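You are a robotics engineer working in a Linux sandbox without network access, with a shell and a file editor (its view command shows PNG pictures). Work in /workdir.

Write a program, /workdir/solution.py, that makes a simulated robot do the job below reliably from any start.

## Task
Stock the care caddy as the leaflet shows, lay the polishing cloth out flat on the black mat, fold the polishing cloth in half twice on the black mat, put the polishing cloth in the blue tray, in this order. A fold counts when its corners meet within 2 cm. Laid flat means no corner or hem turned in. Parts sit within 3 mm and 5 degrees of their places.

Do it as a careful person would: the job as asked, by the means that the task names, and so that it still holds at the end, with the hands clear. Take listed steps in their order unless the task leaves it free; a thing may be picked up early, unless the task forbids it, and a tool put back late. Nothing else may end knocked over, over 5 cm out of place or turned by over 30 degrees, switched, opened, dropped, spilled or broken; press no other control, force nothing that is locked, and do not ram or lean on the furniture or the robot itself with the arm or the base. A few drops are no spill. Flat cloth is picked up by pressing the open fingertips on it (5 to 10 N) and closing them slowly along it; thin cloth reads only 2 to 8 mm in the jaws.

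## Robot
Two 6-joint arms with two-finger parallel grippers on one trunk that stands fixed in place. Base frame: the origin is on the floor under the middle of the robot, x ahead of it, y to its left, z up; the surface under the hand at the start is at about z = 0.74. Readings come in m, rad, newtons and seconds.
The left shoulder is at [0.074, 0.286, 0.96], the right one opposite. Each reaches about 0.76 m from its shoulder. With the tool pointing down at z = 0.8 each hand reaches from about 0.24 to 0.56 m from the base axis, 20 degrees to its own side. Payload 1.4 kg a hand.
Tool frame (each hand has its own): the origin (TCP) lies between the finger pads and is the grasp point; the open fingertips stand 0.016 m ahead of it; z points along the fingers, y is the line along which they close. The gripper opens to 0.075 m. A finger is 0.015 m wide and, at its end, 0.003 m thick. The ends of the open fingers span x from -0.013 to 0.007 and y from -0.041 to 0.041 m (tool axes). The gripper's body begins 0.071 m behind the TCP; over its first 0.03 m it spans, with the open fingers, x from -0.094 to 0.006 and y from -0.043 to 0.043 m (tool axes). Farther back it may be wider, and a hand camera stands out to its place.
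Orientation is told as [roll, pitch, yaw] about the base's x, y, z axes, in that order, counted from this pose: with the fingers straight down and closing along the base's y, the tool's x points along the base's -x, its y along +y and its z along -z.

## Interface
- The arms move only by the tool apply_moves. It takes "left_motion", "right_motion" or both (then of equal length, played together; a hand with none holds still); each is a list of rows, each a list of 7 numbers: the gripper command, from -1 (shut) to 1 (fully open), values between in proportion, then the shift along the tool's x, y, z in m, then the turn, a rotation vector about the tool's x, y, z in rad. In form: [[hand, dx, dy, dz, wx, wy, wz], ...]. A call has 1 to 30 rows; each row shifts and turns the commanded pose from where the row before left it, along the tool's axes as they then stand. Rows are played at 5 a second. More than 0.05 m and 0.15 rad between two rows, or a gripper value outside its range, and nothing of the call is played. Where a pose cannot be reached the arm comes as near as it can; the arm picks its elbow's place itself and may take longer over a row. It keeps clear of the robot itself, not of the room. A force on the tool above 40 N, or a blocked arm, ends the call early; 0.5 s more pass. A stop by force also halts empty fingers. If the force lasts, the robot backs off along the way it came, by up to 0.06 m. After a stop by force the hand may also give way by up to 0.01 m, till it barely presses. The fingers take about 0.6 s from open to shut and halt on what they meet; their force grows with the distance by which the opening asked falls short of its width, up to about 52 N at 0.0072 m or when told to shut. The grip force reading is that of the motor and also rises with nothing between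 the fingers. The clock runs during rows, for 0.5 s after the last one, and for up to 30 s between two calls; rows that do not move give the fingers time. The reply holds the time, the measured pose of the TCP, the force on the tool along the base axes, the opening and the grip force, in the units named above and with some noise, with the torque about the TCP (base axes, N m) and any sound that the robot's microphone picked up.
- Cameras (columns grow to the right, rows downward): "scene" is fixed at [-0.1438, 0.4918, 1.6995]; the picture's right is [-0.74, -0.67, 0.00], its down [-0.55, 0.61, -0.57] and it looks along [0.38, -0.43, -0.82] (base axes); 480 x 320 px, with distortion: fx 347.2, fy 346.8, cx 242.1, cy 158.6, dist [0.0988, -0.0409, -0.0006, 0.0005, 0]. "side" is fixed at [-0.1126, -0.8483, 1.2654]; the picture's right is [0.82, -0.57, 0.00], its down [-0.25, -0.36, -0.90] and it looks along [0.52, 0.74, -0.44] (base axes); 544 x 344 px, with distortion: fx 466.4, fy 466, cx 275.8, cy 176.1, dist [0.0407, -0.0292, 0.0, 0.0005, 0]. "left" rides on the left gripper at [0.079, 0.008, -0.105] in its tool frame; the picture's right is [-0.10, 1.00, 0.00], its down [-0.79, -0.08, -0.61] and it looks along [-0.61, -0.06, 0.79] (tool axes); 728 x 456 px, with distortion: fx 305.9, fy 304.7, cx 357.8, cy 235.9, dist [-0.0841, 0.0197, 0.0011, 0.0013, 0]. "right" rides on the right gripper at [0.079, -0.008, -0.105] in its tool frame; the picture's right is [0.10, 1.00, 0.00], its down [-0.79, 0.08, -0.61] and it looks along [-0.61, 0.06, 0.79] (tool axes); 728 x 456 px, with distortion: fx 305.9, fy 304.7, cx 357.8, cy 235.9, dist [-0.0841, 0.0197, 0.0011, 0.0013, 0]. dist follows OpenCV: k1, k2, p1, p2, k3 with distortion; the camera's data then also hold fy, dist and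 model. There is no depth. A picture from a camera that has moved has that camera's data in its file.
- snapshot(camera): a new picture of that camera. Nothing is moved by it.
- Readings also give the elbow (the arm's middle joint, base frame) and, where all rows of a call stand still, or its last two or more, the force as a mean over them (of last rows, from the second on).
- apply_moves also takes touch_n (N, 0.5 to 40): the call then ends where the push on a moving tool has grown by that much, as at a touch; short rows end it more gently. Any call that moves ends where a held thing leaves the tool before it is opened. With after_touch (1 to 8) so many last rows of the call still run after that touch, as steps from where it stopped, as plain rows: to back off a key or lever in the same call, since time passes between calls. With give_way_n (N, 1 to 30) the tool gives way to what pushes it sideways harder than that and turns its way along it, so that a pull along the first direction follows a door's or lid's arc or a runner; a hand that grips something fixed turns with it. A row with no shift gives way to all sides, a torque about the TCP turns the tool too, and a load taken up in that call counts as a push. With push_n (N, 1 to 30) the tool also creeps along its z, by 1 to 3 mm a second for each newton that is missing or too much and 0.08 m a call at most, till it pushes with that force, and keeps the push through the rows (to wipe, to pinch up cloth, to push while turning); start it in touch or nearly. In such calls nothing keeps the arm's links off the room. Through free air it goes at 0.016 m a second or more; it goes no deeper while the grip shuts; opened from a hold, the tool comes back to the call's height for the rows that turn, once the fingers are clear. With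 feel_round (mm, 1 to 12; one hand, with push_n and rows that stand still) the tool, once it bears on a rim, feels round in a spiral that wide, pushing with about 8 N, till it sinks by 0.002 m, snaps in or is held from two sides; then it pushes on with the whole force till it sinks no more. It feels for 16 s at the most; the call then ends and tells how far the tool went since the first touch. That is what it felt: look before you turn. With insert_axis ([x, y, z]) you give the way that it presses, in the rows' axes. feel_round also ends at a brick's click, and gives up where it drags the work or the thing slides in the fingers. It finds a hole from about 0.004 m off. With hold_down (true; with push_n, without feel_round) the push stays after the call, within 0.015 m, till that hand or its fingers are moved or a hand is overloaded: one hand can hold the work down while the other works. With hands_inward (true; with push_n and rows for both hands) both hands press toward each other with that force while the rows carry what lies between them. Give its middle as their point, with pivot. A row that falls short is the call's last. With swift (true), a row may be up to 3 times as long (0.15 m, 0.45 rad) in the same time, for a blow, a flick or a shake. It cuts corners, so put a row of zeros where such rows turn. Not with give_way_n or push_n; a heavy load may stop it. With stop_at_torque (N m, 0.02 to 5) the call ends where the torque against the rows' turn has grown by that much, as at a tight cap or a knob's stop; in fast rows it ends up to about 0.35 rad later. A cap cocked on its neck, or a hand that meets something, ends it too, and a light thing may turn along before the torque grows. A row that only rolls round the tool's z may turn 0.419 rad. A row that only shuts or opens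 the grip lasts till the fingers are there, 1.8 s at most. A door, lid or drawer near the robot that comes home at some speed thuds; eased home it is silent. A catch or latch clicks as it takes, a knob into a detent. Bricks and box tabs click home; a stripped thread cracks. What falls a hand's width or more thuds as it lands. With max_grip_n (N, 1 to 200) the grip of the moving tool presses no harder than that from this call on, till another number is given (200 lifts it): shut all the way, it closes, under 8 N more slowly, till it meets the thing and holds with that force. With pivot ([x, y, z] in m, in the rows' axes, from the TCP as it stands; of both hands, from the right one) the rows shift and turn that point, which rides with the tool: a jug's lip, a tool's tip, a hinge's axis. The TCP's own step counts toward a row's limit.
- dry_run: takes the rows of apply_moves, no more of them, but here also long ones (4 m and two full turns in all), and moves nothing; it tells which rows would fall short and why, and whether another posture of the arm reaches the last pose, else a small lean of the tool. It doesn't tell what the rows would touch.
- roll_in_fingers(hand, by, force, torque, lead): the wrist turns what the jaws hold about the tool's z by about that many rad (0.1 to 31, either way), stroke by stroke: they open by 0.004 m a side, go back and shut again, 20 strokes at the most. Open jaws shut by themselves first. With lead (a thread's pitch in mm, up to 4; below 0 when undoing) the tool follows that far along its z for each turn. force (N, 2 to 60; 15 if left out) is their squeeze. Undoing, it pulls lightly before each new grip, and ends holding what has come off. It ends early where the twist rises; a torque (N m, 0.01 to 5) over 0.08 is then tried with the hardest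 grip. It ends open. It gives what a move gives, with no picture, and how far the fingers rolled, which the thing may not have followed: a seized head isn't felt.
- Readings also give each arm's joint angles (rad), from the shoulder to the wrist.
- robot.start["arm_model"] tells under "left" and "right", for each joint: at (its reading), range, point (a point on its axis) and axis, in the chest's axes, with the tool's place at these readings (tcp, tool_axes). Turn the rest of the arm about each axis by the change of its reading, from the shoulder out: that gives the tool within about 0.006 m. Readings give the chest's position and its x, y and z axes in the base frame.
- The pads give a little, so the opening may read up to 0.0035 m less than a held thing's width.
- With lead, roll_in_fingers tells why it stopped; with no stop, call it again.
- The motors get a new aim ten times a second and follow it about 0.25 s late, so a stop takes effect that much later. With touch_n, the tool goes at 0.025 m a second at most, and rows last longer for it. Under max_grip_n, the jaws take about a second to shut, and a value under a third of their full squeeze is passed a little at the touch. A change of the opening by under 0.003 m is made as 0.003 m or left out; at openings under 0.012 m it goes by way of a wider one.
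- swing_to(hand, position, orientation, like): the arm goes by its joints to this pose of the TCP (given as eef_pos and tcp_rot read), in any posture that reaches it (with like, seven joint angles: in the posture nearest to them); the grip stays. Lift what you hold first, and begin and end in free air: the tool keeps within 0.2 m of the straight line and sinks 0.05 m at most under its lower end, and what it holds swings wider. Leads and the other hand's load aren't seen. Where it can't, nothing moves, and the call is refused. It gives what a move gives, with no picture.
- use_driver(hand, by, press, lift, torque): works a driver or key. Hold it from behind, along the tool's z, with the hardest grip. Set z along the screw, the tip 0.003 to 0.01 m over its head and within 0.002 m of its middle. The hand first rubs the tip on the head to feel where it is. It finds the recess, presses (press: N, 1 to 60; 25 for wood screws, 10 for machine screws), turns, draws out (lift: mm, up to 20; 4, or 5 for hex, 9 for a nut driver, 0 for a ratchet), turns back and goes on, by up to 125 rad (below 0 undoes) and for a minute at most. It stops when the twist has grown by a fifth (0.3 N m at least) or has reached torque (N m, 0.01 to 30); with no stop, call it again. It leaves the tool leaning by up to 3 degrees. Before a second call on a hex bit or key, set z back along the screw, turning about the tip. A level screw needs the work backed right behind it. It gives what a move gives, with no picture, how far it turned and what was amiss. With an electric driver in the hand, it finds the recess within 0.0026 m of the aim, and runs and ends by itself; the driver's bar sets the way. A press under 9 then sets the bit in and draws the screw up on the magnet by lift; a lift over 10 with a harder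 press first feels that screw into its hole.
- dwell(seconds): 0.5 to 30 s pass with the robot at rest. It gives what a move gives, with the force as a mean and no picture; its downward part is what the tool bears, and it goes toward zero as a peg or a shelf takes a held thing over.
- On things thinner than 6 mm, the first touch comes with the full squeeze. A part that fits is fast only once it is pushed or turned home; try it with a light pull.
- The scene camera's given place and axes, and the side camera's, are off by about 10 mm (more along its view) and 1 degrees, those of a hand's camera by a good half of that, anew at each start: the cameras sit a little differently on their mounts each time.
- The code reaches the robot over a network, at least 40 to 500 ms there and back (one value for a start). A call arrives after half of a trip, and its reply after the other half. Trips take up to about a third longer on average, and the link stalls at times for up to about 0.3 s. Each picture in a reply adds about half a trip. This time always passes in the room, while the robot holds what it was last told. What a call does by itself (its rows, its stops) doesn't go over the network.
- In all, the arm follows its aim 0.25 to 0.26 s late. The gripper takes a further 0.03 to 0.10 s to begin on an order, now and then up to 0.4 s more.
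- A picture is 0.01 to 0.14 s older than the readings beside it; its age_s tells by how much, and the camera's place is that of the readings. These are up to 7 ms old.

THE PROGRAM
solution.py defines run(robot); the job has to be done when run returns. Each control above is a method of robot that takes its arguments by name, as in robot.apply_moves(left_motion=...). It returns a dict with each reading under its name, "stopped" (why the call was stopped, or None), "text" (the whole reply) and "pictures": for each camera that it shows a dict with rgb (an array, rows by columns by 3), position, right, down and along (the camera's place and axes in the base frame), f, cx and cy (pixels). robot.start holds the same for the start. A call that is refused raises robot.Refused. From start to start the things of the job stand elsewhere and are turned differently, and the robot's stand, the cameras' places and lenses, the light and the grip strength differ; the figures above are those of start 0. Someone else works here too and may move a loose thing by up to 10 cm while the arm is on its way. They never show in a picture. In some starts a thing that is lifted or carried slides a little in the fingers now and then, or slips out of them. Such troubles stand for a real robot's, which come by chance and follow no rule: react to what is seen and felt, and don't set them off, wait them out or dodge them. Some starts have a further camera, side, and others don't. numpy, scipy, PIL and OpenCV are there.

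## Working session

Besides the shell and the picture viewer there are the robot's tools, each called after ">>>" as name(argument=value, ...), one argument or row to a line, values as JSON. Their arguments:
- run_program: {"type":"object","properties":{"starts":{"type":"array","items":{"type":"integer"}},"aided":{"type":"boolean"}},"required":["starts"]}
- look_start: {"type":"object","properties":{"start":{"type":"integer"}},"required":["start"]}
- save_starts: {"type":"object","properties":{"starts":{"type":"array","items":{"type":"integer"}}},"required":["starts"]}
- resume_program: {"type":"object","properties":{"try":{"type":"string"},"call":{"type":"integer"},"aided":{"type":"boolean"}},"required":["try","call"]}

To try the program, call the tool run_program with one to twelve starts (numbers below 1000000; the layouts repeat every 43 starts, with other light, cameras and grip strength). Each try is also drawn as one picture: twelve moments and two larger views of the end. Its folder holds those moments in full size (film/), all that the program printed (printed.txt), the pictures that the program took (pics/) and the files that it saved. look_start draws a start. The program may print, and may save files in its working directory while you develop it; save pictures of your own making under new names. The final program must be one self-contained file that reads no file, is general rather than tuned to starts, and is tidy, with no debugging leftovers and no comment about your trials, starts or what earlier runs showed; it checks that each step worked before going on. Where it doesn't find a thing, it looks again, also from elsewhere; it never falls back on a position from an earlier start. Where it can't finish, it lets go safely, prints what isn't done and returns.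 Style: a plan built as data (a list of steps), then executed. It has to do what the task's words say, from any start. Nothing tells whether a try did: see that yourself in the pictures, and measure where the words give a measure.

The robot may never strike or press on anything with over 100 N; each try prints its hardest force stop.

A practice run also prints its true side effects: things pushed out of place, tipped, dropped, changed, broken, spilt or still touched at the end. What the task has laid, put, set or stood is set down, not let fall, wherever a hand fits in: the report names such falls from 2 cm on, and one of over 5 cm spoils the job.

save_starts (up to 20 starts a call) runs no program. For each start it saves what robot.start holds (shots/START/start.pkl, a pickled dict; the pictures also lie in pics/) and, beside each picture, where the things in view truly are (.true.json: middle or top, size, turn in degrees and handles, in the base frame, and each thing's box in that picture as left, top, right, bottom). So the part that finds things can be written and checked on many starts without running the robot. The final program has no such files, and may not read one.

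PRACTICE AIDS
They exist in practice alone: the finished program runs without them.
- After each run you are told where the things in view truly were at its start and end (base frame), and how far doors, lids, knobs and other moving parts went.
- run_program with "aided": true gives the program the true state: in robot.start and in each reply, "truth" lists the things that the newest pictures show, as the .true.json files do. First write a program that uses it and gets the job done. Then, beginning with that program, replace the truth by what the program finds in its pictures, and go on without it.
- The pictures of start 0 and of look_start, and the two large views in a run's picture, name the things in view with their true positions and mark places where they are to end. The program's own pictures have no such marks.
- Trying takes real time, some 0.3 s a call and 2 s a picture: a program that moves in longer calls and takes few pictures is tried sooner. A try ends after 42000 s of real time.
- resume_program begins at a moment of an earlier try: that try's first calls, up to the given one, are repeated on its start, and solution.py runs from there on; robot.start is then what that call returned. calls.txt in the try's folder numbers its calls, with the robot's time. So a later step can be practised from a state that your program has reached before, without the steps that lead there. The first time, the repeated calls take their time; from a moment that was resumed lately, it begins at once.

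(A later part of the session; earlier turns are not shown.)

```bash
cd /workdir && cat src/k_spreading.py
```

```text
class Spreading(ClothHands):
    """Laying the cloth out flat: hanging it up and laying it down till it is open, then seeing to its corners."""

    SIDE_LENGTH, HANG = 0.283, 0.265
    CORNER_HANDS = ("right", "right", "left", "left")

    def __init__(self, cell):
        super().__init__(cell)
        self.luck = np.random.default_rng(0)
        self.spent, self.tried, self.areas, self.passed = [], [], [], set()

    def best_place(self):
        """Where on the mat the middle of the open cloth is easiest to reach."""
        return np.clip([0.42, 0.0, MAT_Z], self.middle - [0.028, 0.02, 0], self.middle + [0.028, 0.02, 0])

    def doubtful(self, quad):
        """The corners that may be turned in."""
        return [i for i in np.argsort(-quad.blunt) if quad.missing[i] > 0.018 or i not in self.passed and max(quad.blunt[i], 0.6 * quad.missing[i]) > 0.0055]

    def is_flat(self):
        quad = self.quad
        return (self.seen.area > 0.078 and self.on_mat() and not self.doubtful(quad) and quad.sides.min() > 0.274 and quad.dent < 0.009
                and abs(quad.yaw) < 0.25 and apart(quad.middle, self.best_place()) < 0.05)

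    def grasp(self, tip):
        return Grasp(self.on_ground(tip.point + self.DEPTH * tip.inward), tip.inward, tip.point)

    def aim(self, side, tip):
        """How far a close picture shows a tip of the cloth from where it was seen."""
        cloth = self.close_up(side, tip)
        if np.min(np.linalg.norm((cloth.outline - tip)[:, :2], axis=1), initial=1) > 0.022:
            raise Hindered("the cloth is not where it was seen")
        return min([(near.point - tip) * [1, 1, 0] for near in cloth.tips() if apart(near.point, tip) < 0.025], key=np.linalg.norm, default=0.0)

    def take(self, team):
        """Pinches with each hand, and once more with one that missed."""
        self.hover({track.side: track.poses[0] for track in team}, self.WIDTH)
        for deeper in (0.0, 0.008):
            held = self.pinch({track.side: shifted(track.poses[0], self.aim(track.side, track.grasp.tip) + deeper * track.grasp.inward)
                               for track in team})
            team = [track for track in team if track.side not in held]
            if not team:
                return
            self.cell.move({track.side: self.cell.above(track.side, track.poses[0], 0.065) for track in team},
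                           {track.side: grip_for(self.WIDTH) for track in team}, rest=2)
        raise Hindered("the cloth did not come up in the fingers")

    def stretch(self):
        """Draws the hands apart till the cloth is taut between them; returns their distance."""
        def spread():
            return apart(self.cell.tips("left"), self.cell.tips("right"))

        asked = spread()
        while asked < 0.44 and all(self.holds(side) for side in SIDES):
            stopped = self.cell.shift({side: [0, hand.sign * 0.012, 0] for side, hand in self.hands.items()}, speed=0.1)
            asked += 0.024
            pull = (self.hands["right"].force[1] - self.hands["left"].force[1]) / 2
            if stopped or (asked - spread() > 0.015 and pull > 2.3) or asked - spread() > 0.035:
                return spread() - 0.006 - 0.002 * max(pull - 2, 0)
        return spread()

    @staticmethod
    def descent(start, end, hang):
        """Points from which a hanging cloth lands with its tail at start, and is drawn out and dragged on to end."""
        along, length = unit((end - start) * [1, 1, 0]), apart(start, end)
        profile = [(0.0, 1.08), (0.04, 0.92), (0.2, 0.76), (0.55, 0.5), (0.88, 0.25), (1.04, 0.13)]
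        points = [at_height(start + min(run * hang, length - 0.03) * along, MAT_Z + rise * hang) for run, rise in profile]
        return points + [at_height(end - 0.008 * along, MAT_Z + 0.018), end]

    def laying(self, side, width, way):
        """One hand's stations as both lay down a cloth held this wide, away from the robot (way 1) or toward it."""
        end = self.best_place() + [0.125 * way, self.hands[side].sign * width / 2, 0.001]
        start = np.array([max(self.middle[0] - 0.26, 0.215) if way > 0 else self.middle[0] + 0.2, *end[1:]])
        return [(point, 1.0) for point in self.descent(start, end, self.HANG)]

    def hanging_teams(self, pair, width):
        """Teams that take the cloth by a left and a right place, turn it square and lay it down as it trails."""
        edge, low = pair[0].point - pair[1].point, (pair[0].point + pair[1].point) / 2
        swing = wrap(math.pi / 2 - heading(edge))
        options = [self.options(side, grasp.point, heading(grasp.inward))[:9] for side, grasp in zip(SIDES, pair)]
        trailing = np.cross(unit(edge), self.seen.middle - low)[2]
        teams = []
        for way in (1, -1) if abs(swing) < 2.1 else ():
            tracks = {}
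            for side, grasp, choices in zip(SIDES, pair, options):
                sign, laying = self.hands[side].sign, self.laying(side, width, way)
                top = np.array([min(laying[0][0][0], 0.55), self.best_place()[1], 1.07])
                stations = [(at_height(low + share * (top - low), low[2] + share ** 0.6 * (top[2] - low[2]))
                             + sign * (0.5 - 0.04 * share) * rot(share * swing * UP) @ edge, share) for share in (0.15, 0.4, 0.7, 1.0)]
                askew = wrap(heading(grasp.inward) - heading(-sign * edge))
                tracks[side] = [self.track(side, grasp, option, stations + laying, swing + np.clip(askew, -1, 1) - askew) for option in choices]
            teams += [(cost + 0.3 * abs(swing) + np.clip(-60 * way * trailing, 0, 3), team) for cost, team in self.teams(tracks)]
        return teams

    def hang(self, first, second, width):
        """Takes the cloth up taut between both hands, and lays it down on the mat."""
        cell = self.cell
        team = self.pick([team for pair in ((first, second), (second, first)) for team in self.hanging_teams(pair, width) if team[0] < 3.5])
        yield
        self.take(team)
        self.carry({track.side: track.poses[1:5] for track in team}, 0.2)
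        width, way = self.stretch(), np.sign(team[0].poses[-1][0, 3] - self.middle[0])
        poses = {track.side: self.along(track.side, self.laying(track.side, width, way), heading(track.poses[0][:3, 1]) - math.pi / 2 + track.turn, 0, 0)
                 for track in team}
        if None in poses.values() or not cell.can(poses, 0.0):
            poses = {track.side: track.poses[5:] for track in team}
        self.carry(poses, 0.15)
        self.spent = [cell.tips(side) for side in SIDES]
        self.let_go({track.side: track.inward() for track in team})

    def drape(self, grasp, hang=0.37):
        """Hangs the cloth from one place and draws it out across the mat."""
        teams = []
        for side in SIDES:
            options, tracks = self.options(side, grasp.point, heading(grasp.inward))[:4], []
            for direction in np.radians([-90, -115, -70, 90, 115, 70]):
                along, turn = level(direction), wrap(direction + math.pi - heading(grasp.inward))
                end = self.middle + 0.004 * UP + 0.4 * hang * along + [np.clip(0.41 - self.middle[0], -0.05, 0.05), 0, 0]
                descent = self.descent(end - 1.2 * hang * along, end, hang)
                tail = np.array([at_height(point, MAT_Z + 0.01) for point in descent[:3]])
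                snags = sum(thing.distance(tail).min() < 0.03 for thing in self.cell.room.things.values())
                stations = [(at_height(grasp.point + share * (descent[0] - grasp.point), grasp.point[2] + share ** 0.5 * hang), share)
                            for share in (0.1, 0.35, 0.65)] + [(point, 1.0) for point in descent]
                tracks += [self.track(side, grasp, (cost + (1.1 - part) * abs(turn) + snags + abs(along[0]) / 2, yaw, lean), stations, part * turn)
                           for cost, yaw, lean in options for part in (1.0, 0.5)]
            teams += self.teams({side: tracks})
        track, = self.pick(teams)
        yield
        self.take([track])
        self.carry({track.side: track.poses[1:]}, 0.2)
        self.spent = []
        self.let_go({track.side: track.inward()})

    def beside(self, tip):
        """A grasp some way along the longer straight edge that runs from a tip, or None if it has no such edge."""
        run, way = max((self.seen.straight_run(tip.index, way), way) for way in (-1, 1))
        index = tip.index + way * min(run - 12, 110)
        inward = np.cross(UP, unit(self.seen.at(index + 10) - self.seen.at(index - 10)))
        return Grasp(self.on_ground(self.seen.at(index) + 0.016 * inward), unit(inward + tip.inward), tip.point) if run > 70 else None

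    def liftings(self):
        """Ways to take the cloth up and lay it down again, as (promise, action, its grasps)."""
        cloth = self.seen
        tips = cloth.tips()
        stuck = len(self.areas) > 3 and max(self.areas[-3:]) < min(max(self.areas[:-3]) + 0.003, 0.06)
        rim = [Tip(cloth.at(i), np.cross(UP, unit(cloth.at(i + 15) - cloth.at(i - 15))), i, 0.03) for i in range(0, len(cloth.outline), 90)]
        heaped = self.cell.ground(cloth.middle) < MAT_Z
        found = [((0.6 if stuck else 0.1) * tip.chance * (0.1 if heaped and tip.inward[0] < -0.1 else 1), self.drape, [self.grasp(tip)])
                 for tip in tips + rim]
        for first, second in () if heaped else itertools.combinations(tips, 2):
            length = apart(first.point, second.point)
            if 0.15 < length <= 0.31:
                found.append((cloth.hem_chance(first, second), self.hang, [self.grasp(first), self.grasp(second), 0.24]))
            for end, corner in ((first, second), (second, first)) if length > 0.29 and cloth.area < 0.06 else ():
                if self.beside(corner):
                    found.append((0.4 * corner.chance, self.hang, [self.grasp(end), self.beside(corner), 0.3]))
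        return found

    def freshness(self, grasps):
        """Less than 1 for places at which the cloth was last held, or could not be taken."""
        used = [sum(apart(grasp.point, point) < 0.05 for point in self.spent) for grasp in grasps if isinstance(grasp, Grasp)]
        return 0.8 ** sum(used) * 0.3 ** min(used)

    def pull_corners(self, ends):
        """Presses each hand on a corner and draws it out; ends tells where each lies, its way inward and where it belongs."""
        def team_for(tips, inset=0.018):
            return self.pick(self.teams({side: self.strokes(side, at_height(tips[side] + inset * inward, MAT_Z), at_height(goal + inset * inward, MAT_Z))
                                         for side, (_, inward, goal) in ends.items()}), 0.0)

        self.hover({track.side: track.poses[0] for track in team_for({side: end[0] for side, end in ends.items()})}, 0.05, 0.08)
        self.slide(team_for({side: self.tip_in(self.close_up(side, tip), tip, -inward) for side, (tip, inward, _) in ends.items()}))

    def tauten(self, quad):
        """Draws out both diagonals, and with that moves the cloth toward its best place."""
        off = self.best_place() - quad.middle
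        middle, yaw = quad.middle + off * min(1.0, 0.04 / np.linalg.norm(off)), quad.yaw - np.clip(quad.yaw, -0.2, 0.2)
        outwards = level(yaw + np.radians([-135, -45, 45, 135]))
        goals, tips = middle + (self.SIDE_LENGTH / math.sqrt(2) + 0.006) * outwards, quad.corners
        for diagonal in sorted([(0, 2), (1, 3)], key=lambda pair: apart(*quad.corners[list(pair)])):
            self.pull_corners({self.CORNER_HANDS[i]: (tips[i], -outwards[i], goals[i]) for i in diagonal})
            tips = middle + (quad.corners - quad.middle) @ rot((quad.yaw - yaw) * UP)

    def inspect(self, side, corner, inward):
        """A corner's tip and how blunt it is, as seen from over the cloth, from where one that only stands up looks whole."""
        spot = corner + 0.075 * inward
        poses = [with_tips_at(spot, tool_axes(yaw, lean)) for _, yaw, lean in self.options(side, spot, heading(inward) + math.pi / 2) if level(yaw) @ inward < 0.3]
        track, = self.pick(self.teams({side: [Track(side, Grasp(spot, inward), 0.0, [pose]) for pose in poses]}), OPEN_WIDTH)
        self.hover({side: track.poses[0]}, OPEN_WIDTH, 0.075)
        cloth = self.close_up(side, corner)
        tip = self.tip_in(cloth, corner + 0.01 * inward, -inward, 0.05)
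        edge = cloth.outline[np.linalg.norm(cloth.outline - tip, axis=1) < 0.05]
        say('   blunt', round(1000 * cloth.bluntness(tip, inward), 1))
        return at_height(edge[(edge - tip) @ inward < 0.005].mean(axis=0), MAT_Z), cloth.bluntness(tip, inward)

    def skim(self, side, start, end, inward, rise):
        """Feels for the cloth at start, and passes the shut fingertips to end this high above it."""
        cell, hand = self.cell, self.hands[side]
        track, = self.pick(self.teams({side: self.strokes(side, start, end, heading(inward) + math.pi / 2)}), 0.0)
        self.hover({side: track.poses[0]}, 0.0, 0.035)
        self.touch({side: track.poses[0]}, 3.0)
        height = hand.pose[2, 3] + rise
        cell.shift({side: (rise + 0.003) * UP})
        for share in [0.0] + [1 / 7] * 7:
            cell.shift({side: share * (end - start) + 0.8 * (height - hand.pose[2, 3]) * UP}, speed=0.08)
        self.lift_off([side])

    def turn_out(self, quad, i):
        """Looks closely at a corner, and brushes it open if it is turned over."""
        side, corner, inward = self.CORNER_HANDS[i], at_height(quad.corners[i], MAT_Z), quad.inwards[i]
        for rise in (0.003, 0.0015, None):
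            tip, blunt = self.inspect(side, corner, inward)
            if blunt < 0.0065 and quad.missing[i] < 0.018 or blunt < 0.005:
                return self.passed.add(i)
            if rise:
                self.skim(side, tip + (max(blunt, quad.missing[i]) + 0.022) * inward, tip - (quad.missing[i] + 0.022) * inward, inward, rise)

    def scrape(self, quad, side):
        """Draws one side of the cloth out over the mat's edge and back, which strips out whatever is tucked under it."""
        ends = [i for i in range(4) if self.CORNER_HANDS[i] == side]
        out, hem = np.array([0.0, self.hands[side].sign, 0.0]), quad.corners[ends].mean(axis=0)
        tucked = np.clip(max(1.5 * quad.missing[ends].max(), self.SIDE_LENGTH - quad.sides[1::2].min()), 0.025, 0.06)
        run = MAT_HALF[1] - np.min((quad.corners[ends] - self.middle) @ out) + tucked + 0.012
        self.drag([side], hem - max(tucked + 0.025, run + (hem - self.middle) @ out - MAT_HALF[1] + 0.012) * out, run * out)
        self.drag([other_side(side)], 2 * quad.middle - hem + (run + 0.03) * out, -(run + (quad.middle - self.middle) @ out) * out)

    def remedies(self, quad):
        """What may be done for a nearly flat cloth without lifting it, best first."""
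        if self.seen.area < 0.062 or quad.fill < 0.86 or quad.missing.max() > 0.04 or abs(quad.yaw) > 0.4:
            return []
        turned = self.doubtful(quad)
        sides = sorted(SIDES, key=lambda side: -sum(quad.blunt[i] for i in range(4) if self.CORNER_HANDS[i] == side))
        narrow = quad.sides[1::2].min() < 0.268 and quad.size[0] > 0.265 or quad.dent > 0.009 and quad.sides.min() > 0.268
        hems = [(self.scrape, side) for side in sides if narrow]
        if self.seen.area < 0.072 or quad.sides.min() < 0.24:
            return hems
        corners = [(self.turn_out, i) for i in turned] + [(self.scrape, self.CORNER_HANDS[i]) for i in turned]
        first = corners + [(self.tauten,)] if quad.sides.min() > 0.265 else [(self.tauten,)] + corners
        return first + hems + first

    def dress(self):
        """Does the next of these that has not been tried since the cloth was laid; false if none is left."""
        remedies = self.remedies(self.quad)
        for place, remedy in enumerate(remedies):
            if self.tried.count(remedy) < remedies[:place + 1].count(remedy):
                self.tried.append(remedy)
                say('  act', remedy[0].__name__, remedy[1:])
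                remedy[0](self.quad, *remedy[1:])
                return True
        return False

    def lift(self):
        """Takes the cloth up and lays it down again, in the most promising way that the hands can go."""
        self.areas.append(self.seen.area)
        chosen = sorted(((promise * self.freshness(grasps) * self.luck.uniform(0.8, 1.2), action, grasps)
                         for promise, action, grasps in self.liftings()), key=lambda choice: -choice[0])
        for promise, action, grasps in chosen[:14]:
            moves = action(*grasps)
            try:
                next(moves)
            except Hindered:
                say('  no plan', action.__name__, round(promise, 2)); continue
            say('  act', action.__name__, round(promise, 2), [label(g) for g in grasps])
            self.spent += [grasp.point for grasp in grasps[:2]]
            self.tried, self.passed = [], set()
            return next(moves, None)
        raise Trouble("the polishing cloth lies where the hands cannot take it")

    def spread(self):
        if not self.dress():
            self.lift()
```

```bash
cd /workdir && cat src/g_cloth_sight.py src/h_cloth_hands.py
```

```text
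class Tip:
    """A pointed place on the cloth's outline, the way into the cloth from it, and the chance that it is a corner."""

    def __init__(self, point, inward, index, chance=1.0):
        self.point, self.inward, self.index, self.chance = point, inward, index, chance


class Footprint:
    """The cloth as seen from above, put together from pictures."""

    def __init__(self, views, centre, half, z, things=(), step=0.001, walls=()):
        self.grid, self.step = level_grid([*centre[:2], 0], (half, half), step, z), step
        lowest = np.full(self.grid.shape[:2], np.inf, np.float32)
        for view in views:
            pixels = view.project(self.grid)
            hidden = np.any([view.hidden] + [view.covered_by(thing.corners(), 4) for thing in things], axis=0)
            seen = sample((~hidden).astype(np.float32), pixels) > 0.99
            lowest = np.where(seen, np.minimum(lowest, sample(view.cached(clothiness), pixels)), lowest)
        for wall in walls:
            lowest[wall.distance(self.grid) < 0] = 0
        self.known = np.isfinite(lowest)
        mask = cv2.morphologyEx((self.known & (lowest > 1)).astype(np.uint8), cv2.MORPH_OPEN, None)
        count, labels, stats, _ = cv2.connectedComponentsWithStats(mask)
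        self.area, self.middle, self.outline, self.free = 0.0, np.array(centre), np.zeros((0, 3)), np.zeros(0, bool)
        if count > 1:
            self.mask = ndimage.binary_fill_holes(labels == 1 + np.argmax(stats[1:, cv2.CC_STAT_AREA]))
            self.area = self.mask.sum() * step ** 2
            self.middle = self.grid[self.mask].mean(axis=0)
            self.trace()

    def trace(self):
        """The outline, anticlockwise at even steps, and which of its points are truly the cloth's edge."""
        contour = max(cv2.findContours(self.mask.astype(np.uint8), cv2.RETR_EXTERNAL, cv2.CHAIN_APPROX_NONE)[0], key=len)[:, 0]
        free = ndimage.binary_erosion(self.known, iterations=3)[contour[:, 1], contour[:, 0]]
        points = ndimage.gaussian_filter1d(self.grid[contour[:, 1], contour[:, 0]], 1.0, axis=0, mode="wrap")
        if np.cross(points - self.middle, np.roll(points, -1, axis=0) - self.middle)[:, 2].sum() < 0:
            points, free = points[::-1], free[::-1]
        run = np.r_[0, np.cumsum(np.linalg.norm(np.diff(points, axis=0, append=points[:1]), axis=1))]
        at = np.arange(0, run[-1], self.step)
        self.outline = np.column_stack([np.interp(at, run, np.r_[column, column[0]]) for column in points.T])
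        self.free = np.interp(at, run, np.r_[free, free[0]]) > 0.99

    def at(self, index):
        return self.outline[index % len(self.outline)]

    def straight_run(self, index, way, tolerance=0.004):
        """For how many steps the outline runs straight on from a point."""
        best = 0
        for length in range(20, min(320, len(self.outline) // 2), 5):
            piece = self.at(index + way * np.arange(3, length))
            if np.ptp(piece @ np.cross(UP, unit(piece[-1] - piece[0]))) > tolerance + 0.02 * length * self.step:
                break
            best = length
        return best

    def tips(self, span=22, widest=2.3):
        if len(self.outline) < 6 * span:
            return []
        back, ahead = (np.roll(self.outline, k, axis=0) - self.outline for k in (span, -span))
        angles = np.arctan2(np.cross(ahead, back)[:, 2], np.sum(ahead * back, axis=1)) % (2 * math.pi)
        sharpest = angles == ndimage.minimum_filter1d(angles, 2 * span + 1, mode="wrap")
        clear = ndimage.minimum_filter1d(self.free, span + 1, mode="wrap")
        found = []
        for i in np.flatnonzero(sharpest & clear & (angles < widest)):
            inward = unit(unit(back[i]) + unit(ahead[i]))
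            index = i - 8 + np.argmin(self.at(i + np.arange(-8, 9)) @ inward)
            around = self.mask[np.linalg.norm(self.grid - self.at(index), axis=2) < 0.05].mean()
            odds = math.exp(3.8 - 15.5 * around - 2.6 * max(angles[i] - 1.7, 0) + 34 * self.area)
            found.append(Tip(self.at(index), inward, index, odds / (1 + odds)))
        return found

    def hem_chance(self, first, second):
        """The chance that two tips are the ends of one hem."""
        length, count = apart(first.point, second.point), len(self.outline)
        run = abs(wrap(first.index - second.index, count)) * self.step
        beside = (self.outline - first.point) @ np.cross(UP, unit(second.point - first.point))
        odds = 4 * first.chance * second.chance * math.exp(
            -18 * min(beside.max(), -beside.min()) - 40 * max(run - 0.3, 0) - 10 * max(0.26 - length, 0) - 89 * max(length - 0.285, 0))
        return odds / (1 + odds)

    def corner(self, near, inward, reach):
        """Where the two hems that run toward a place would meet, or None if they are not both in view."""
        offsets, meeting = self.outline[self.free] - near, np.array(near)
        hems = [rot(turn * UP) @ inward for turn in (math.pi / 4, -math.pi / 4)]
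        for along, across in (hems, hems[::-1]):
            on_hem = (np.abs(offsets @ along - reach) < 0.03) & (np.abs(offsets @ across) < 0.03)
            if on_hem.sum() < 12:
                return None
            meeting += np.median(offsets[on_hem] @ across) * across
        return meeting

    def bluntness(self, near, inward, depth=0.01):
        """How much seems cut off the square corner near a place."""
        offsets = self.grid[self.mask] - near
        within = offsets[np.linalg.norm(offsets, axis=1) < 0.06] @ inward
        return np.sum(within < within.min() + depth) * self.step ** 2 / (2 * depth) - depth / 2 if len(within) else 0.06

    def outermost(self, near, outward, within=0.045):
        """The point of the cloth's edge near a place that lies farthest in a direction, or None if it is not in view."""
        close = np.flatnonzero(np.linalg.norm((self.outline - near)[:, :2], axis=1) < within)
        index = close[np.argmax(self.outline[close] @ outward)] if len(close) else None
        return self.outline[index] if index is not None and self.free[index] and apart(self.outline[index], near) < within - 0.003 else None


class Quad:
    """The four straight sides that best fit a footprint; its corners go anticlockwise from the near right one."""

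    def __init__(self, footprint):
        outline = footprint.outline
        box = cv2.boxPoints(cv2.minAreaRect((outline[:, :2] * 1000).astype(np.float32))) / 1000
        box = np.column_stack([box, outline[:4, 2]])
        box = box[np.argsort(heading(box - box.mean(axis=0)))]
        lines, self.dent = [], 0.0
        for start, end, last in zip(box, np.roll(box, -1, axis=0), np.roll(box, 1, axis=0)):
            along, across = [(outline - start) @ way / (way @ way) for way in (end - start, last - start)]
            on_side = (np.abs(along - 0.5) < 0.36) & (across < 0.5)
            slope, offset = np.polyfit(along[on_side], across[on_side], 1) if on_side.sum() > 10 else (0, 0)
            lines.append(np.cross(*[at_height(start + s * (end - start) + (offset + slope * s) * (last - start), 1) for s in (0, 1)]))
            self.dent = max(self.dent, np.max((across - offset - slope * along)[on_side], initial=0) * apart(start, last))
        meetings = np.cross(lines, np.roll(lines, 1, axis=0))
        self.corners = np.array([at_height(point / point[2], box[0, 2]) for point in meetings])
        self.middle = self.corners.mean(axis=0)
        edges = np.roll(self.corners, -1, axis=0) - self.corners
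        self.sides = np.linalg.norm(edges, axis=1)
        self.inwards = np.array([unit(unit(after) - unit(before)) for after, before in zip(edges, np.roll(edges, 1, axis=0))])
        self.missing = np.array([np.min((outline - corner) @ inward) for corner, inward in zip(self.corners, self.inwards)])
        self.blunt = np.array([footprint.bluntness(corner, inward) for corner, inward in zip(self.corners, self.inwards)])
        self.yaw = heading(edges[0] - edges[2] + np.cross(edges[1] - edges[3], UP))
        self.size = np.array([self.sides[::2].mean(), self.sides[1::2].mean()])
        self.box = np.array([apart(*box[:2]), apart(*box[1:3])])
        self.fill = footprint.area / self.box.prod()


def clothiness(rgb):
    """Over 1 where the picture shows the yellow cloth."""
    yellow = yellowness(rgb)
    logs = log_colours(rgb)
    tint = np.median(np.append(yellow[(np.abs(yellow) < 0.25) & (np.abs(greenness(rgb)) < 0.1)], 0.0))
    glare = np.clip((np.exp(logs[..., :2].min(axis=2)) - 215) / 30, 0, 1)
    needed = 0.30 - 0.24 * glare
    return (np.minimum((yellow - tint) / needed, 3) * (logs[..., 0] > logs[..., 1] - 0.1)).astype(np.float32)


class Grasp:
    """A place to pinch the cloth, the way into the cloth from there, and the tip that it was measured from."""

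    def __init__(self, point, inward, tip=None):
        self.point, self.inward, self.tip = np.array(point, float), inward, tip


class Track:
    """One hand's way with the cloth: its poses from the pinch on, and how far it turns on the way."""

    def __init__(self, side, grasp, cost, poses, turn=0.0):
        self.side, self.grasp, self.cost, self.poses, self.turn = side, grasp, cost, poses, turn
        self.bulk = None

    def inward(self):
        return rot(self.turn * UP) @ self.grasp.inward


class ClothHands:
    """Finding the cloth, and pinching, sliding and releasing it."""

    WIDTH, FORCE, DEPTH = 0.045, 7.0, 0.026

    def __init__(self, cell):
        self.cell, self.hands = cell, cell.hands
        self.seen = self.quad = None

    @property
    def middle(self):
        return at_height(self.cell.mat.place, MAT_Z)

    def on_ground(self, point):
        return at_height(point, self.cell.ground(point))

    def footprint(self, views, centre, half, step=0.001):
        things, walls = [[thing for name, thing in self.cell.room.things.items() if name in names] for names in ([*HOLES, "caddy"], ["leaflet"])]
        return Footprint(views, centre, half, self.cell.ground(centre) + 0.003, things, step, walls)

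    def close_up(self, side, centre, half=0.1):
        return self.footprint([self.cell.look(side)], centre, half)

    @staticmethod
    def tip_in(cloth, near, outward, within=0.045):
        tip = cloth.outermost(near, outward, within)
        if tip is None:
            raise Hindered("the cloth is not where it was seen")
        return tip

    def view_of_mat(self, side):
        """A picture, set right by the mat's edges where it shows them."""
        view, mat = self.cell.look(side), self.cell.mat
        cloth = ndimage.binary_dilation(view.cached(clothiness) > 0.7, iterations=6)
        seen = sight(view, mat, mat.place, (10, 5, 3), [0.008] * 3 + [0.015] * 3, cloth)
        if seen and seen[2] > 0.6:
            view.pose = view.tool @ nudge(seen[0]) @ view.mount
        return view

    def look_round(self, centre, views):
        """The cloth near this point, from as many more pictures as it takes to see all its edge."""
        side = "left" if centre[1] > self.middle[1] else "right"
        for back, yaw in [(0.16, -0.35), (0.13, 0.45), (0.05, -1.1), (0.05, 1.1)]:
            views = views + [self.cell.look_at(side, centre, back, 0.22, yaw)]
            cloth = self.footprint(views, centre, 0.26)
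            if len(views) > 1 and cloth.free.all():
                break
        return cloth

    def find(self):
        """Looks for the cloth on the mat, and round the mat if it is not there."""
        cell, (x, y, _) = self.cell, self.middle
        with contextlib.suppress(Hindered):
            cell.travel({side: cell.stance(side, [max(x - 0.06, 0.27), y + hand.sign * 0.21, 1.06], -hand.sign * 0.9)
                         for side, hand in self.hands.items()}, dict.fromkeys(SIDES, OPEN_WIDTH), rest=1)
        views = [self.view_of_mat(side) for side in SIDES]
        rough = self.footprint(views, self.middle, 0.56, 0.004)
        places = [rough.middle] * bool(rough.area > 0.006) + list(self.middle + [[0.12, 0.36, 0], [-0.1, 0.36, 0], [0, -0.3, 0], [-0.15, 0, 0]])
        for place in places:
            on_mat = cell.ground(place) == MAT_Z
            self.seen = self.footprint(views, place, 0.28)
            if not (on_mat and self.seen.area > 0.006 and self.seen.free.all()):
                self.seen = self.look_round(place, views * on_mat)
            if self.seen.area > 0.006:
                self.quad = Quad(self.seen)
                return
        raise Trouble("the polishing cloth was not found")

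    def on_mat(self):
        return bool(np.all(np.abs(apply(inverse(level_frame(self.cell.mat.place)), self.seen.outline)[:, :2]) < MAT_HALF))

    def holds(self, side):
        return self.hands[side].grip < -0.9 and 0.0005 < self.hands[side].width < 0.03

    def on_table(self, side, points, yaws, width):
        """For each yaw, the least lean (nan if there is none) at which both fingertips can stand on this point, or on each of several."""
        leans, fitting = np.radians([0, 8, 16, -8, 24, 32, -16, 40]), True
        for point in np.atleast_2d(points):
            poses = with_tips_at(point, tool_axes(np.asarray(yaws, float)[:, None], leans))
            beyond = shifted(poses, 0.025 * UP + 0.012 * level(self.cell.radial(side, point)))
            fitting &= (self.cell.room_at(side, poses, width + 0.005) > 0.002) & (self.cell.room_at(side, beyond, width) > 0.002)
        return np.where(fitting.any(axis=1), leans[fitting.argmax(axis=1)], np.nan)

    def options(self, side, points, ridge, width=WIDTH):
        """Ways to set the fingers on these points, as (cost, yaw, lean); best with the ridge between them along that heading."""
        radial = self.cell.radial(side, np.atleast_2d(points)[0])
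        yaws = radial + wrap(ridge - radial + np.radians(np.arange(0, 360, 15)))
        return sorted((0.5 * abs(wrap(yaw - ridge, math.pi)) + 0.8 * abs(lean) + 0.1 * abs(yaw - radial), yaw, lean)
                      for yaw, lean in zip(yaws, self.on_table(side, points, yaws, width)) if np.isfinite(lean))

    def along(self, side, stations, yaw, lean, turn):
        """Poses through stations (point, share of the turn done); the last stands on the table. None if out of reach."""
        poses = []
        for point, share in stations[:-1]:
            poses.append(self.cell.leaning(side, point, tool_axes(yaw + share * turn, lean * max(0.0, 1 - 2 * share))))
            if poses[-1] is None:
                return None
        end = stations[-1][0]
        last = self.on_table(side, end, [yaw + turn], 0.03)[0]
        if np.isfinite(last):
            return poses + [with_tips_at(end, tool_axes(yaw + turn, last))]
        last = self.cell.leaning(side, end + 0.008 * UP, tool_axes(yaw + turn), width=0.03)
        return None if last is None else poses + [last]

    def track(self, side, grasp, option, stations, turn=0.0):
        cost, yaw, lean = option
        poses = self.along(side, stations, yaw, lean, turn) if stations else []
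        if poses is None:
            return None
        poses = [with_tips_at(grasp.point, tool_axes(yaw, lean))] + poses
        return Track(side, grasp, cost + 0.8 * math.acos(min(1.0, -poses[-1][2, 2])) + 3 * abs(poses[-1][2, 1]), poses, turn)

    def teams(self, tracks, count=3):
        """The cheapest few choices (cost, a track for each hand that has any) in which the arms keep clear of each other."""
        waiting = {side: [Track(side, None, 0.0, [self.cell.home(side)])] for side in SIDES if side not in tracks}
        pairs = itertools.product(*[filter(None, {**tracks, **waiting}[side]) for side in SIDES])
        found = []
        for pair in sorted(pairs, key=lambda pair: pair[0].cost + pair[1].cost):
            for track in pair:
                track.bulk = track.bulk or self.cell.bulk_at(track.side, track.poses, self.WIDTH)
            if between(pair[0].bulk, pair[1].bulk).min() > 0.012:
                found.append((pair[0].cost + pair[1].cost, [track for track in pair if track.grasp]))
                if len(found) == count:
                    break
        return found

    def pick(self, teams, width=WIDTH):
        """The cheapest of these teams that the robot itself lets through."""
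        for _, team in sorted(teams, key=lambda team: team[0])[:8]:
            closer = {track.side: [0, -0.015 * self.hands[track.side].sign * (len(team) - 1), 0] for track in team}
            if self.cell.can({track.side: [shifted(track.poses[0], closer[track.side])] + track.poses for track in team}, width):
                return team
        raise Hindered("the hands cannot get at the cloth there")

    def hover(self, poses, width, height=0.065):
        """Brings the fingers over these poses at that width; a hand with none goes home."""
        cell = self.cell
        goals = {side: cell.above(side, poses[side], height) if side in poses else cell.home(side) for side in SIDES}
        cell.travel(goals, dict.fromkeys(poses, width), rest=1)

    def approach(self, poses):
        """Brings the fingertips exactly over these poses, close above the cloth."""
        self.cell.move({side: [raised(pose, 0.018), raised(pose, 0.009)] for side, pose in poses.items()}, speed=0.12, rest=1)
        self.cell.rig.trim(list(poses))

    def bear(self, poses, force):
        """Leans on both fingertips alike, with about this force."""
        for _ in range(2):
            goals = {}
            for side, pose in poses.items():
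                hand, now = self.hands[side], self.cell.pose(side)
                over = hand.force[2] - force
                turn = rot((rotvec(pose[:3, :3] @ now[:3, :3].T) @ now[:3, 0]) * now[:3, 0])
                goals[side] = with_tips_at(tips_of(hand.goal) + np.clip(over / (1200 if over > 0 else 450), -0.012, 0.012) * UP, turn @ hand.goal[:3, :3])
            self.cell.rig.go(goals, rest=1)

    def touch(self, poses, force):
        """Lets the shut fingertips creep down at these poses till they bear on the cloth."""
        self.approach(poses)
        self.cell.move({side: raised(pose, 0.002) for side, pose in poses.items()}, speed=0.12)
        self.cell.rig.play({side: [(self.hands[side].goal, -1.0)] * 4 for side in poses}, push_n=force)

    def gather(self, poses, width, lift):
        """Closes the pressed fingers slowly along the cloth, and lifts them from these poses. Returns the hands that hold it."""
        cell, hands = self.cell, {side: self.hands[side] for side in poses}
        grips = [grip_for(w) for w in np.linspace(width, 0.006, round(width / 0.009))] + [-1.0]
        for _ in range(2):
            if not cell.rig.play({side: [(hand.goal, grip) for grip in grips if grip <= max(hand.grip, -1.0)] for side, hand in hands.items()}):
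                break
        cell.move({side: raised(pose, lift) if lift < 0.02 else cell.above(side, pose, lift) for side, pose in poses.items()}, dict.fromkeys(poses, -1.0), speed=0.12, persist=True)
        return [side for side in poses if self.holds(side)]

    def press(self, poses, force):
        self.approach(poses)
        self.cell.move(poses, speed=0.12, rest=2)
        self.bear(poses, force)

    def pinch(self, poses, width=WIDTH, force=FORCE, lift=0.04):
        """Presses the open fingertips on the cloth, closes them and lifts a little. Returns the hands that hold it."""
        self.press(poses, force)
        return self.gather(poses, width, lift)

    def carry(self, ways, speed=0.13):
        """Takes the hands through these poses, and on past any that they cannot quite reach."""
        while self.cell.move(ways, speed=speed, persist=True) and self.cell.rig.legs_left:
            ways = {side: way[-self.cell.rig.legs_left:] for side, way in ways.items()}

    def lower(self, sides):
        """Brings those of these hands that hold the cloth in the air over the mat, and down."""
        cell, ways = self.cell, {}
        for side in sides:
            point = cell.tips(side)
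            if self.holds(side) and point[2] > MAT_Z + 0.03:
                spot = np.clip(point, np.maximum(self.middle - 0.16, [0.3, -1, 0]), self.middle + 0.16)
                ways[side] = [cell.stance(side, at_height(spot, z), heading(cell.pose(side)[:3, 1]) - math.pi / 2) for z in (point[2], MAT_Z + 0.008)]
        if ways:
            self.carry(ways)

    def lift_off(self, sides):
        self.cell.move({side: self.cell.above(side, self.cell.pose(side), 0.06) for side in sides}, persist=True)

    def let_go(self, inwards, width=WIDTH, wipe=0.0):
        """Opens the fingers on the table, the inner one staying where it is; wipes outward by so much, and lifts them."""
        cell, paths = self.cell, {}
        self.lower(inwards)
        for side, inward in inwards.items():
            closing = cell.pose(side)[:3, 1] * [1, 1, 0]
            away = -width / 2 * (closing @ inward) * closing
            paths[side] = [(shifted(self.hands[side].goal, share * away), grip_for(share * width)) for share in (0.25, 0.5, 0.75, 1, 1)]
        if cell.rig.play(paths):
            cell.set_grips(dict.fromkeys(inwards, grip_for(width)), 3)
        if wipe:
            cell.shift({side: 0.006 * UP - wipe * inward for side, inward in inwards.items()}, speed=0.06)
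        self.lift_off(inwards)

    def put_down(self):
        """Lowers whatever the hands hold to the mat, and opens them."""
        holding = [side for side in SIDES if self.holds(side)]
        if holding:
            self.let_go(dict.fromkeys(holding, np.zeros(3)))

    def strokes(self, side, start, end, yaw=None):
        """Tracks on which the shut fingertips slide along the table from start to end, best at this yaw."""
        return [Track(side, Grasp(start, unit(start - end)), cost, [with_tips_at(point, tool_axes(yaw, lean)) for point in (start, end)])
                for cost, yaw, lean in self.options(side, [start, end], self.cell.radial(side, start) if yaw is None else yaw, 0.01)[:9]]

    def slide(self, team, force=4.0):
        """Presses the shut fingertips on the cloth and draws it along their tracks."""
        self.hover({track.side: track.poses[0] for track in team}, 0.0, 0.035)
        self.touch({track.side: track.poses[0] for track in team}, force)
        self.cell.shift({track.side: (track.poses[1] - track.poses[0])[:3, 3] for track in team}, speed=0.06, push_n=force)
        self.lift_off([track.side for track in team])

    def drag(self, sides, start, by):
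        """One of these hands draws the cloth along from a point."""
        start = at_height(start, MAT_Z)
        self.slide(self.pick([team for side in sides for team in self.teams({side: self.strokes(side, start, start + by)})], 0.0))
```

```bash
cd /workdir && cat src/m_plan.py dev/x_v.py dev/x_h.py; cat src/f_cell.py
```

```text
def always():
    return True


@dataclasses.dataclass
class Step:
    """A step of the job. Each try does the first of its actions whose condition holds, and then looks."""

    name: str
    actions: list
    done: Callable
    tries: int
    look: Callable = always
    put_down: Callable = always
    fall_back: "Step" = None


def make_plan(cell):
    stocking, cloth = Stocking(cell), Folding(cell)
    flat = Step("lay the polishing cloth out flat on the black mat", [(always, cloth.spread)],
                cloth.is_flat, 32, cloth.find, cloth.put_down)
    return [
        Step("find the black mat, the care caddy and the blue tray", [(always, cell.survey)], lambda: cell.caddy is not None, 2),
        *[Step(f"stand the {part.name} in its hole in the care caddy", [(always, partial(stocking.stock, part))],
               partial(stocking.has_stocked, part), 9, put_down=stocking.put_down) for part in PARTS],
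        Step("find the polishing cloth", [(always, cloth.find)], lambda: cloth.quad is not None, 2),
        flat,
        Step("fold the polishing cloth in half", [(cloth.is_flat, cloth.fold_once)],
             cloth.is_halved, 2, cloth.find, cloth.put_down, flat),
        Step("fold the polishing cloth in half again", [(cloth.is_halved, cloth.fold_again)],
             cloth.is_quartered, 4, cloth.find, cloth.put_down, flat),
        Step("put the polishing cloth in the blue tray", [(cloth.is_over_tray, cloth.centre_in_tray), (cloth.is_bundle, cloth.put_away)],
             cloth.is_in_tray, 4, cloth.find_in_tray, cloth.put_down, flat),
        Step("draw the hands clear", [(always, cell.withdraw)], cell.is_withdrawn, 2),
    ]


def carry_out(step, mishaps):
    """Tries a step till it is seen to be done; true if it is."""
    for _ in range(step.tries):
        action = next((action for applies, action in step.actions if applies()), None)
        if step.done() or action is None:
            break
        begin(step)
        try:
            action()
        except mishaps as mishap:
            print(f"{step.name}: {mishap}"); say('MISHAP', mishap, short_trace() if not isinstance(mishap, Trouble) else '')
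            step.put_down()
        tag('over'); step.look(); after(step)
    return step.done()


def run(robot):
    cell = Cell(robot)
    plan, mishaps = make_plan(cell), (Trouble, robot.Refused, ValueError, IndexError)
    index, fresh_starts = first_step(plan), 4
    try:
        while index < len(plan):
            step = plan[index]
            if carry_out(step, mishaps):
                index += 1
            elif step.fall_back and fresh_starts:
                index, fresh_starts = plan.index(step.fall_back), fresh_starts - 1; say('FALL BACK')
            else:
                raise Trouble("a step could not be finished")
    except mishaps as mishap:
        print(f"Stopped, since {mishap}. Not done: " + "; ".join(step.name for step in plan[index:-1])); say('STOPPED', mishap, short_trace())
        with contextlib.suppress(*mishaps):
            plan[index].put_down()
            cell.withdraw()
def second(h, plan, mishaps, start, n):
    knob(INSIDE=(0.005, 0.009)[(start + n) % 2], RUN=0.2); say('   INSIDE', INSIDE)
    once(plan[9], h.fold_again, mishaps)
    if h.is_halved(): once(plan[9], h.fold_again, mishaps)
    if h.is_bundle() and time.time() - _STATE['t0'] > AGAIN: say('   in tray', carry_out(plan[10], mishaps))
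WATCH = ['far', 'again', 'pinched', 'lay3', 'lay9']
LIMIT, AGAIN = 3700, 2400
class Late(BaseException): pass
_begin = begin
def begin(step):
    if time.time() - _STATE['t0'] > LIMIT: raise Late()
    _begin(step)
def once(step, action, mishaps):
    begin(step)
    try: action()
    except mishaps as m: say('MISHAP', m, short_trace() if not isinstance(m, Trouble) else ''); step.put_down()
    tag('over'); step.look(); after(step)
def cycles(robot):
    cell = Cell(robot); plan, mishaps = make_plan(cell), (Trouble, robot.Refused, ValueError, IndexError)
    first_step(plan); h = _STATE['cloth']; start = int(os.getcwd().split('start')[-1])
    try:
        carry_out(plan[6], mishaps); n = 0
        while time.time() - _STATE['t0'] < AGAIN or n == 0:
            if not carry_out(plan[7], mishaps): break
            if not carry_out(plan[8], mishaps): say('F1 FAILED'); continue
            second(h, plan, mishaps, start, n); n += 1
    except Late: say('LATE')
_run = cycles


class Cell:
    """The robot in true coordinates: moves, pictures and the lie of the table."""

    def __init__(self, robot):
        self.rig = Rig(robot)
        self.hands = self.rig.hands
        self.calibration = Calibration(self.rig)
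        self.arms = self.calibration.arms
        self.room = Room()
        self.mat = self.tray = self.caddy = None

    def pose(self, side):
        return self.arms[side].now()

    def tips(self, side):
        return tips_of(self.pose(side))

    def radial(self, side, point):
        return heading(np.asarray(point[:2]) - self.hands[side].arm.base[:2])

    def balls(self, side, poses, width):
        arm = self.hands[side].arm
        return arm_balls(arm, arm.solve(poses), width)

    def bulk(self, side, q, width):
        """The arm's balls both where it truly is and where the robot takes it to be, at one posture or several."""
        model = self.arms[side]
        q = np.atleast_2d(q)
        return arm_balls(model.arm, np.stack([q, q - model.bend(model.loads(q.mean(axis=0)), model.errors)]), width)

    def bulk_at(self, side, poses, width):
        return self.bulk(side, self.hands[side].arm.solve(np.array(poses)), width)

    def room_at(self, side, poses, width, skip=()):
        """How much room the arm has at a pose, or at each of several; -1 where it cannot get there."""
        arm = self.hands[side].arm
        q = arm.solve(poses)
        return np.where(self.arms[side].allows(q), self.room.clearance(arm_balls(arm, q, width), skip), -1.0)

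    def leaning(self, side, point, axes, least=0.0, width=0.0):
        """The pose with the fingertips at this point that leans out from these axes no more than it must."""
        leans = least + np.radians(np.arange(0, 86, 5))
        poses = with_tips_at(point, rot(np.outer(leans, level(self.radial(side, point) - math.pi / 2))) @ axes)
        fitting = np.flatnonzero(self.room_at(side, poses, width) > 0.004)
        return poses[fitting[0]] if len(fitting) else None

    def above(self, side, pose, height):
        """A pose drawn back from this one by that height, leaning out if the arm's reach asks for it."""
        back = -height * unit(pose[:3, 2] - UP)
        found = self.leaning(side, tips_of(pose) + back, pose[:3, :3])
        return self.hands[side].arm.nearest(shifted(pose, back)) if found is None else found

    def stance(self, side, point, yaw=None, least=0.0):
        yaw = self.radial(side, point) if yaw is None else yaw
        pose = self.leaning(side, np.array(point, float), tool_axes(yaw), least)
        if pose is None:
            raise Hindered(f"the {side} hand cannot reach {np.round(point, 2)}")
        return pose

    def home(self, side):
        middle = 0.0 if self.mat is None else self.mat.place[1]
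        return self.stance(side, [0.27, middle + self.hands[side].sign * 0.42, 0.98])

    def move(self, goals, grips=None, **options):
        """Moves the hands to true poses, or through lists of them. Returns why it stopped early, or None."""
        readings = {side: [self.arms[side].reading_for(pose) for pose in (goal if isinstance(goal, list) else [goal])]
                    for side, goal in goals.items()}
        return self.rig.go(readings, grips, **options)

    def can(self, ways, width):
        """Whether the robot itself would let the hands through these poses; a hand with none goes home."""
        paths = {}
        for side in SIDES:
            way = ways.get(side, [self.home(side)])
            point = tips_of(way[0])
            way = [self.stance(side, [max(point[0], 0.28), point[1], max(point[2], 0.88)])] + way
            paths[side] = [(self.arms[side].reading_for(pose), grip_for(width)) for pose in way]
        return self.rig.foresee(paths)

    def shift(self, shifts, grips=None, **options):
        return self.rig.go({side: shifted(self.hands[side].goal, by) for side, by in shifts.items()}, grips, **options)

    def bend(self, side, changes, **options):
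        """Turns joints by each of these changes in turn, leaving the others where friction holds them."""
        hand = self.hands[side]
        return self.rig.go({side: list(hand.arm.forward(hand.arm.solve(hand.goal) + np.array(changes)))}, **options)

    def ground(self, point):
        return MAT_Z if np.all(np.abs(apply(inverse(level_frame(self.mat.place)), point)[:2]) < MAT_HALF) else TABLE_Z

    def set_grips(self, grips, rows=1):
        paths = {}
        for side, grip in grips.items():
            hand = self.hands[side]
            paths[side] = [(hand.goal, g) for g in np.linspace(hand.grip, grip, rows + 1)[1:]]
        return self.rig.play(paths)

    def sweep(self, side, poses):
        """The arm's postures all along its way, by its joints, through these poses."""
        q = self.hands[side].arm.solve(np.array(poses))
        return np.vstack([np.linspace(a, b, 12) for a, b in zip(q, q[1:])])

    def way(self, side, start, goal, width):
        """The shortest of a few ways between two poses that keeps clear of the room."""
        ways = [[goal]]
        for height in (0.86, 0.92, 0.98):
            up, over = [self.leaning(side, at_height(tips_of(pose), max(height, tips_of(pose)[2])), pose[:3, :3], width=width)
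                        for pose in (start, goal)]
            ways += [[pose for pose in via if pose is not None] + [goal] for via in ([up], [over], [up, over])]
        ways.append(ways[-1][:1] + [self.home(side)] + ways[-1][1:])
        rooms = []
        for way in ways:
            room = self.room.clearance(arm_balls(self.hands[side].arm, self.sweep(side, [start] + way), width))
            if room.min() > min(0.02, room[0], room[-1]) - 0.002:
                return way
            rooms.append(room.min())
        return ways[int(np.argmax(rooms))]

    def schedule(self, goals, widths):
        """Stages, each a way for one hand or both, that take the hands to their goals clear of each other."""
        orders = [[goals]] + [[{side: goals[side]} for side in order] for order in (list(goals), list(goals)[::-1])]
        for side in SIDES:
            orders.append([{side: self.home(side)}] + [{s: goals[s]} for s in (other_side(side), side) if s in goals])
        tried = []
        for order in orders:
            now, stages, room = {side: self.pose(side) for side in SIDES}, [], []
            for stage in order:
                ways = {side: self.way(side, now[side], goal, widths[side]) for side, goal in stage.items()}
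                legs = max(len(way) for way in ways.values())
                ends = {**now, **stage}
                sweeps = [self.sweep(side, ([now[side]] + ways.get(side, []) + [ends[side]] * legs)[:legs + 1]) for side in SIDES]
                room += list(between(*[self.bulk(side, q, widths[side]) for side, q in zip(SIDES, sweeps)]).min(axis=0))
                now = ends
                stages.append(ways)
            if min(room) > min(0.015, room[0], room[-1]) - 0.002:
                return stages
            tried.append((min(room), stages))
        return max(tried, key=lambda t: t[0])[1]

    def travel(self, goals, widths=None, speed=0.25, rest=0):
        """Takes the hands through free air to these poses, with their fingers at these widths."""
        grips = {side: grip_for(width) for side, width in (widths or {}).items()}
        for _ in range(3):
            spans = {side: max(hand.width, (widths or {}).get(side, 0.0)) for side, hand in self.hands.items()}
            for stage in self.schedule(goals, spans):
                if self.move(stage, grips, speed=speed, rest=rest, by_joints=True, persist=True):
                    self.shift({side: [0, hand.sign * 0.03, 0.02] for side, hand in self.hands.items()})
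                    break
            if all(np.dot(gap(self.pose(side), goal), (1, 0.2)) < 0.03 for side, goal in goals.items()):
                return
        raise Hindered("a hand could not get to where it was sent")

    def withdraw(self):
        self.travel({side: self.home(side) for side in SIDES}, dict.fromkeys(SIDES, OPEN_WIDTH))

    def is_withdrawn(self):
        return all(gap(self.pose(side), self.home(side))[0] < 0.04 for side in SIDES)

    def look(self, side):
        view = self.arms[side].adopt(View(self.rig.picture(side)))
        other = other_side(side)
        view.hide_balls(*self.balls(other, self.pose(other), self.hands[other].width))
        view.hide_ledge(TRUNK_X + 0.006, TRUNK_Z)
        return view

    def look_at(self, side, point, back, height, yaw=0.0):
        """A picture taken with the open hand this far short of a point, at this height over the table."""
        point = at_height(point, TABLE_Z + height) - back * level(yaw)
        with contextlib.suppress(Hindered):
            self.travel({side: self.stance(side, [max(point[0], 0.25), *point[1:]], yaw)}, {side: OPEN_WIDTH}, rest=1)
        return self.look(side)

    def learn(self, views, landmarks, reaches=(12, 6, 3)):
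        """Fits the arms' errors anew, with what these pictures show of the landmarks."""
        for view in views:
            for landmark in landmarks:
                seen = sight(view, landmark, landmark.place, reaches, [0.01] * 3 + [0.02] * 3)
                if seen and seen[2] > 0.5:
                    self.calibration.note(view, landmark, *seen[:2], landmark.place)
        self.calibration.refit()
        for view in views:
            self.arms[view.side].settle(view)

    def find(self, kind, side, views, hidden=False):
        """The tray or the caddy, on this hand's side of the mat; looks from other places if these pictures do not show it."""
        centre = self.mat.place[:2] + [0.0, self.hands[side].sign * 0.34]
        stances = [(0.03, 0.28, 0.0), (0.1, 0.3, 0.5), (0.1, 0.3, -0.5), (-0.08, 0.24, 0.0)]
        while True:
            score, found = max([(0.0, None)] + [locate(view, kind, centre, 0.19, 30, hidden) for view in views], key=lambda f: f[0])
            if score > 0.3:
                self.room.things[kind.name] = (Rim if kind is Tray else Block)(*found.box())
                return found
            if not stances:
                raise Trouble(f"the {kind.name} was not found")
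            views, hidden = [self.look_at(side, centre, *stances.pop(0))], False

    def find_mat(self):
        views = [self.arms[side].adopt(View(self.rig.robot.start["pictures"][side])) for side in SIDES]
        for side in SIDES + (None,):
            score, place = max((match_rectangle(view, Mat, (0.42, 0.0), 0.25) for view in views), key=lambda m: m[0])
            if score > 0.9:
                self.mat = Mat(place)
                return views
            if side is None:
                raise Trouble("the black mat was not found")
            sign = self.hands[side].sign
            views.append(self.look_at(side, [0.4, sign * 0.12], 0.08, 0.3, -sign * 0.5))

    def survey(self):
        """Finds the mat, learns both arms' errors from views of it, and finds what stands round it."""
        views = self.find_mat()
        middle = self.mat.place
        for back, out, z, lean, turn in [(0.10, 0.20, 0.95, 0, -45), (0.12, 0.13, 1.06, 15, -10),
                                         (0.16, 0.14, 0.93, 0, 30), (-0.02, 0.20, 0.95, 0, -55)]:
            goals = {}
            for side, hand in self.hands.items():
                point = [max(middle[0] - back, 0.27), middle[1] + hand.sign * out, z - 0.016]
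                yaw = self.radial(side, point) + hand.sign * math.radians(turn)
                goals[side] = self.stance(side, point, yaw, math.radians(lean))
            self.travel(goals, rest=1)
            views += [self.look(side) for side in SIDES]
        for view in views:
            score, place = match_rectangle(view, Mat, middle, 0.06)
            seen = score > 0.9 and sight(view, self.mat, place, (25, 14, 8, 4, 3), [0.02] * 3 + [0.05] * 3)
            if seen and seen[2] > 0.5:
                self.calibration.note(view, self.mat, *seen[:2], place)
        self.learn(views, [])
        self.calibration.sightings.clear()
        self.learn(views, [self.mat])
        score, foot = match_leaflet(views, self.mat)
        if score < 0.4:
            score, foot = match_leaflet(views + [self.look_at("right", middle, 0.08, 0.3, 0.0)], self.mat)
        if score >= 0.4:
            sheet = frame(rot(foot[2] * UP) @ rot([0, 0.32, 0]), at_height(foot, TABLE_Z))
            self.room.things["leaflet"] = Block(sheet @ frame(np.eye(3), [0.045, 0, 0.14]), (0.05, LEAFLET_WIDTH / 2 + 0.02, 0.15))
        for side, hand in self.hands.items():
            beside = frame(np.eye(3), [0.5, self.mat.place[1] + hand.sign * 0.79, 0.72])
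            self.room.things[side + " bench"] = Block(beside, (0.4, 0.2, 0.1))
        self.tray = self.find(Tray, "left", views)
        self.caddy = self.find(Caddy, "right", views)
```

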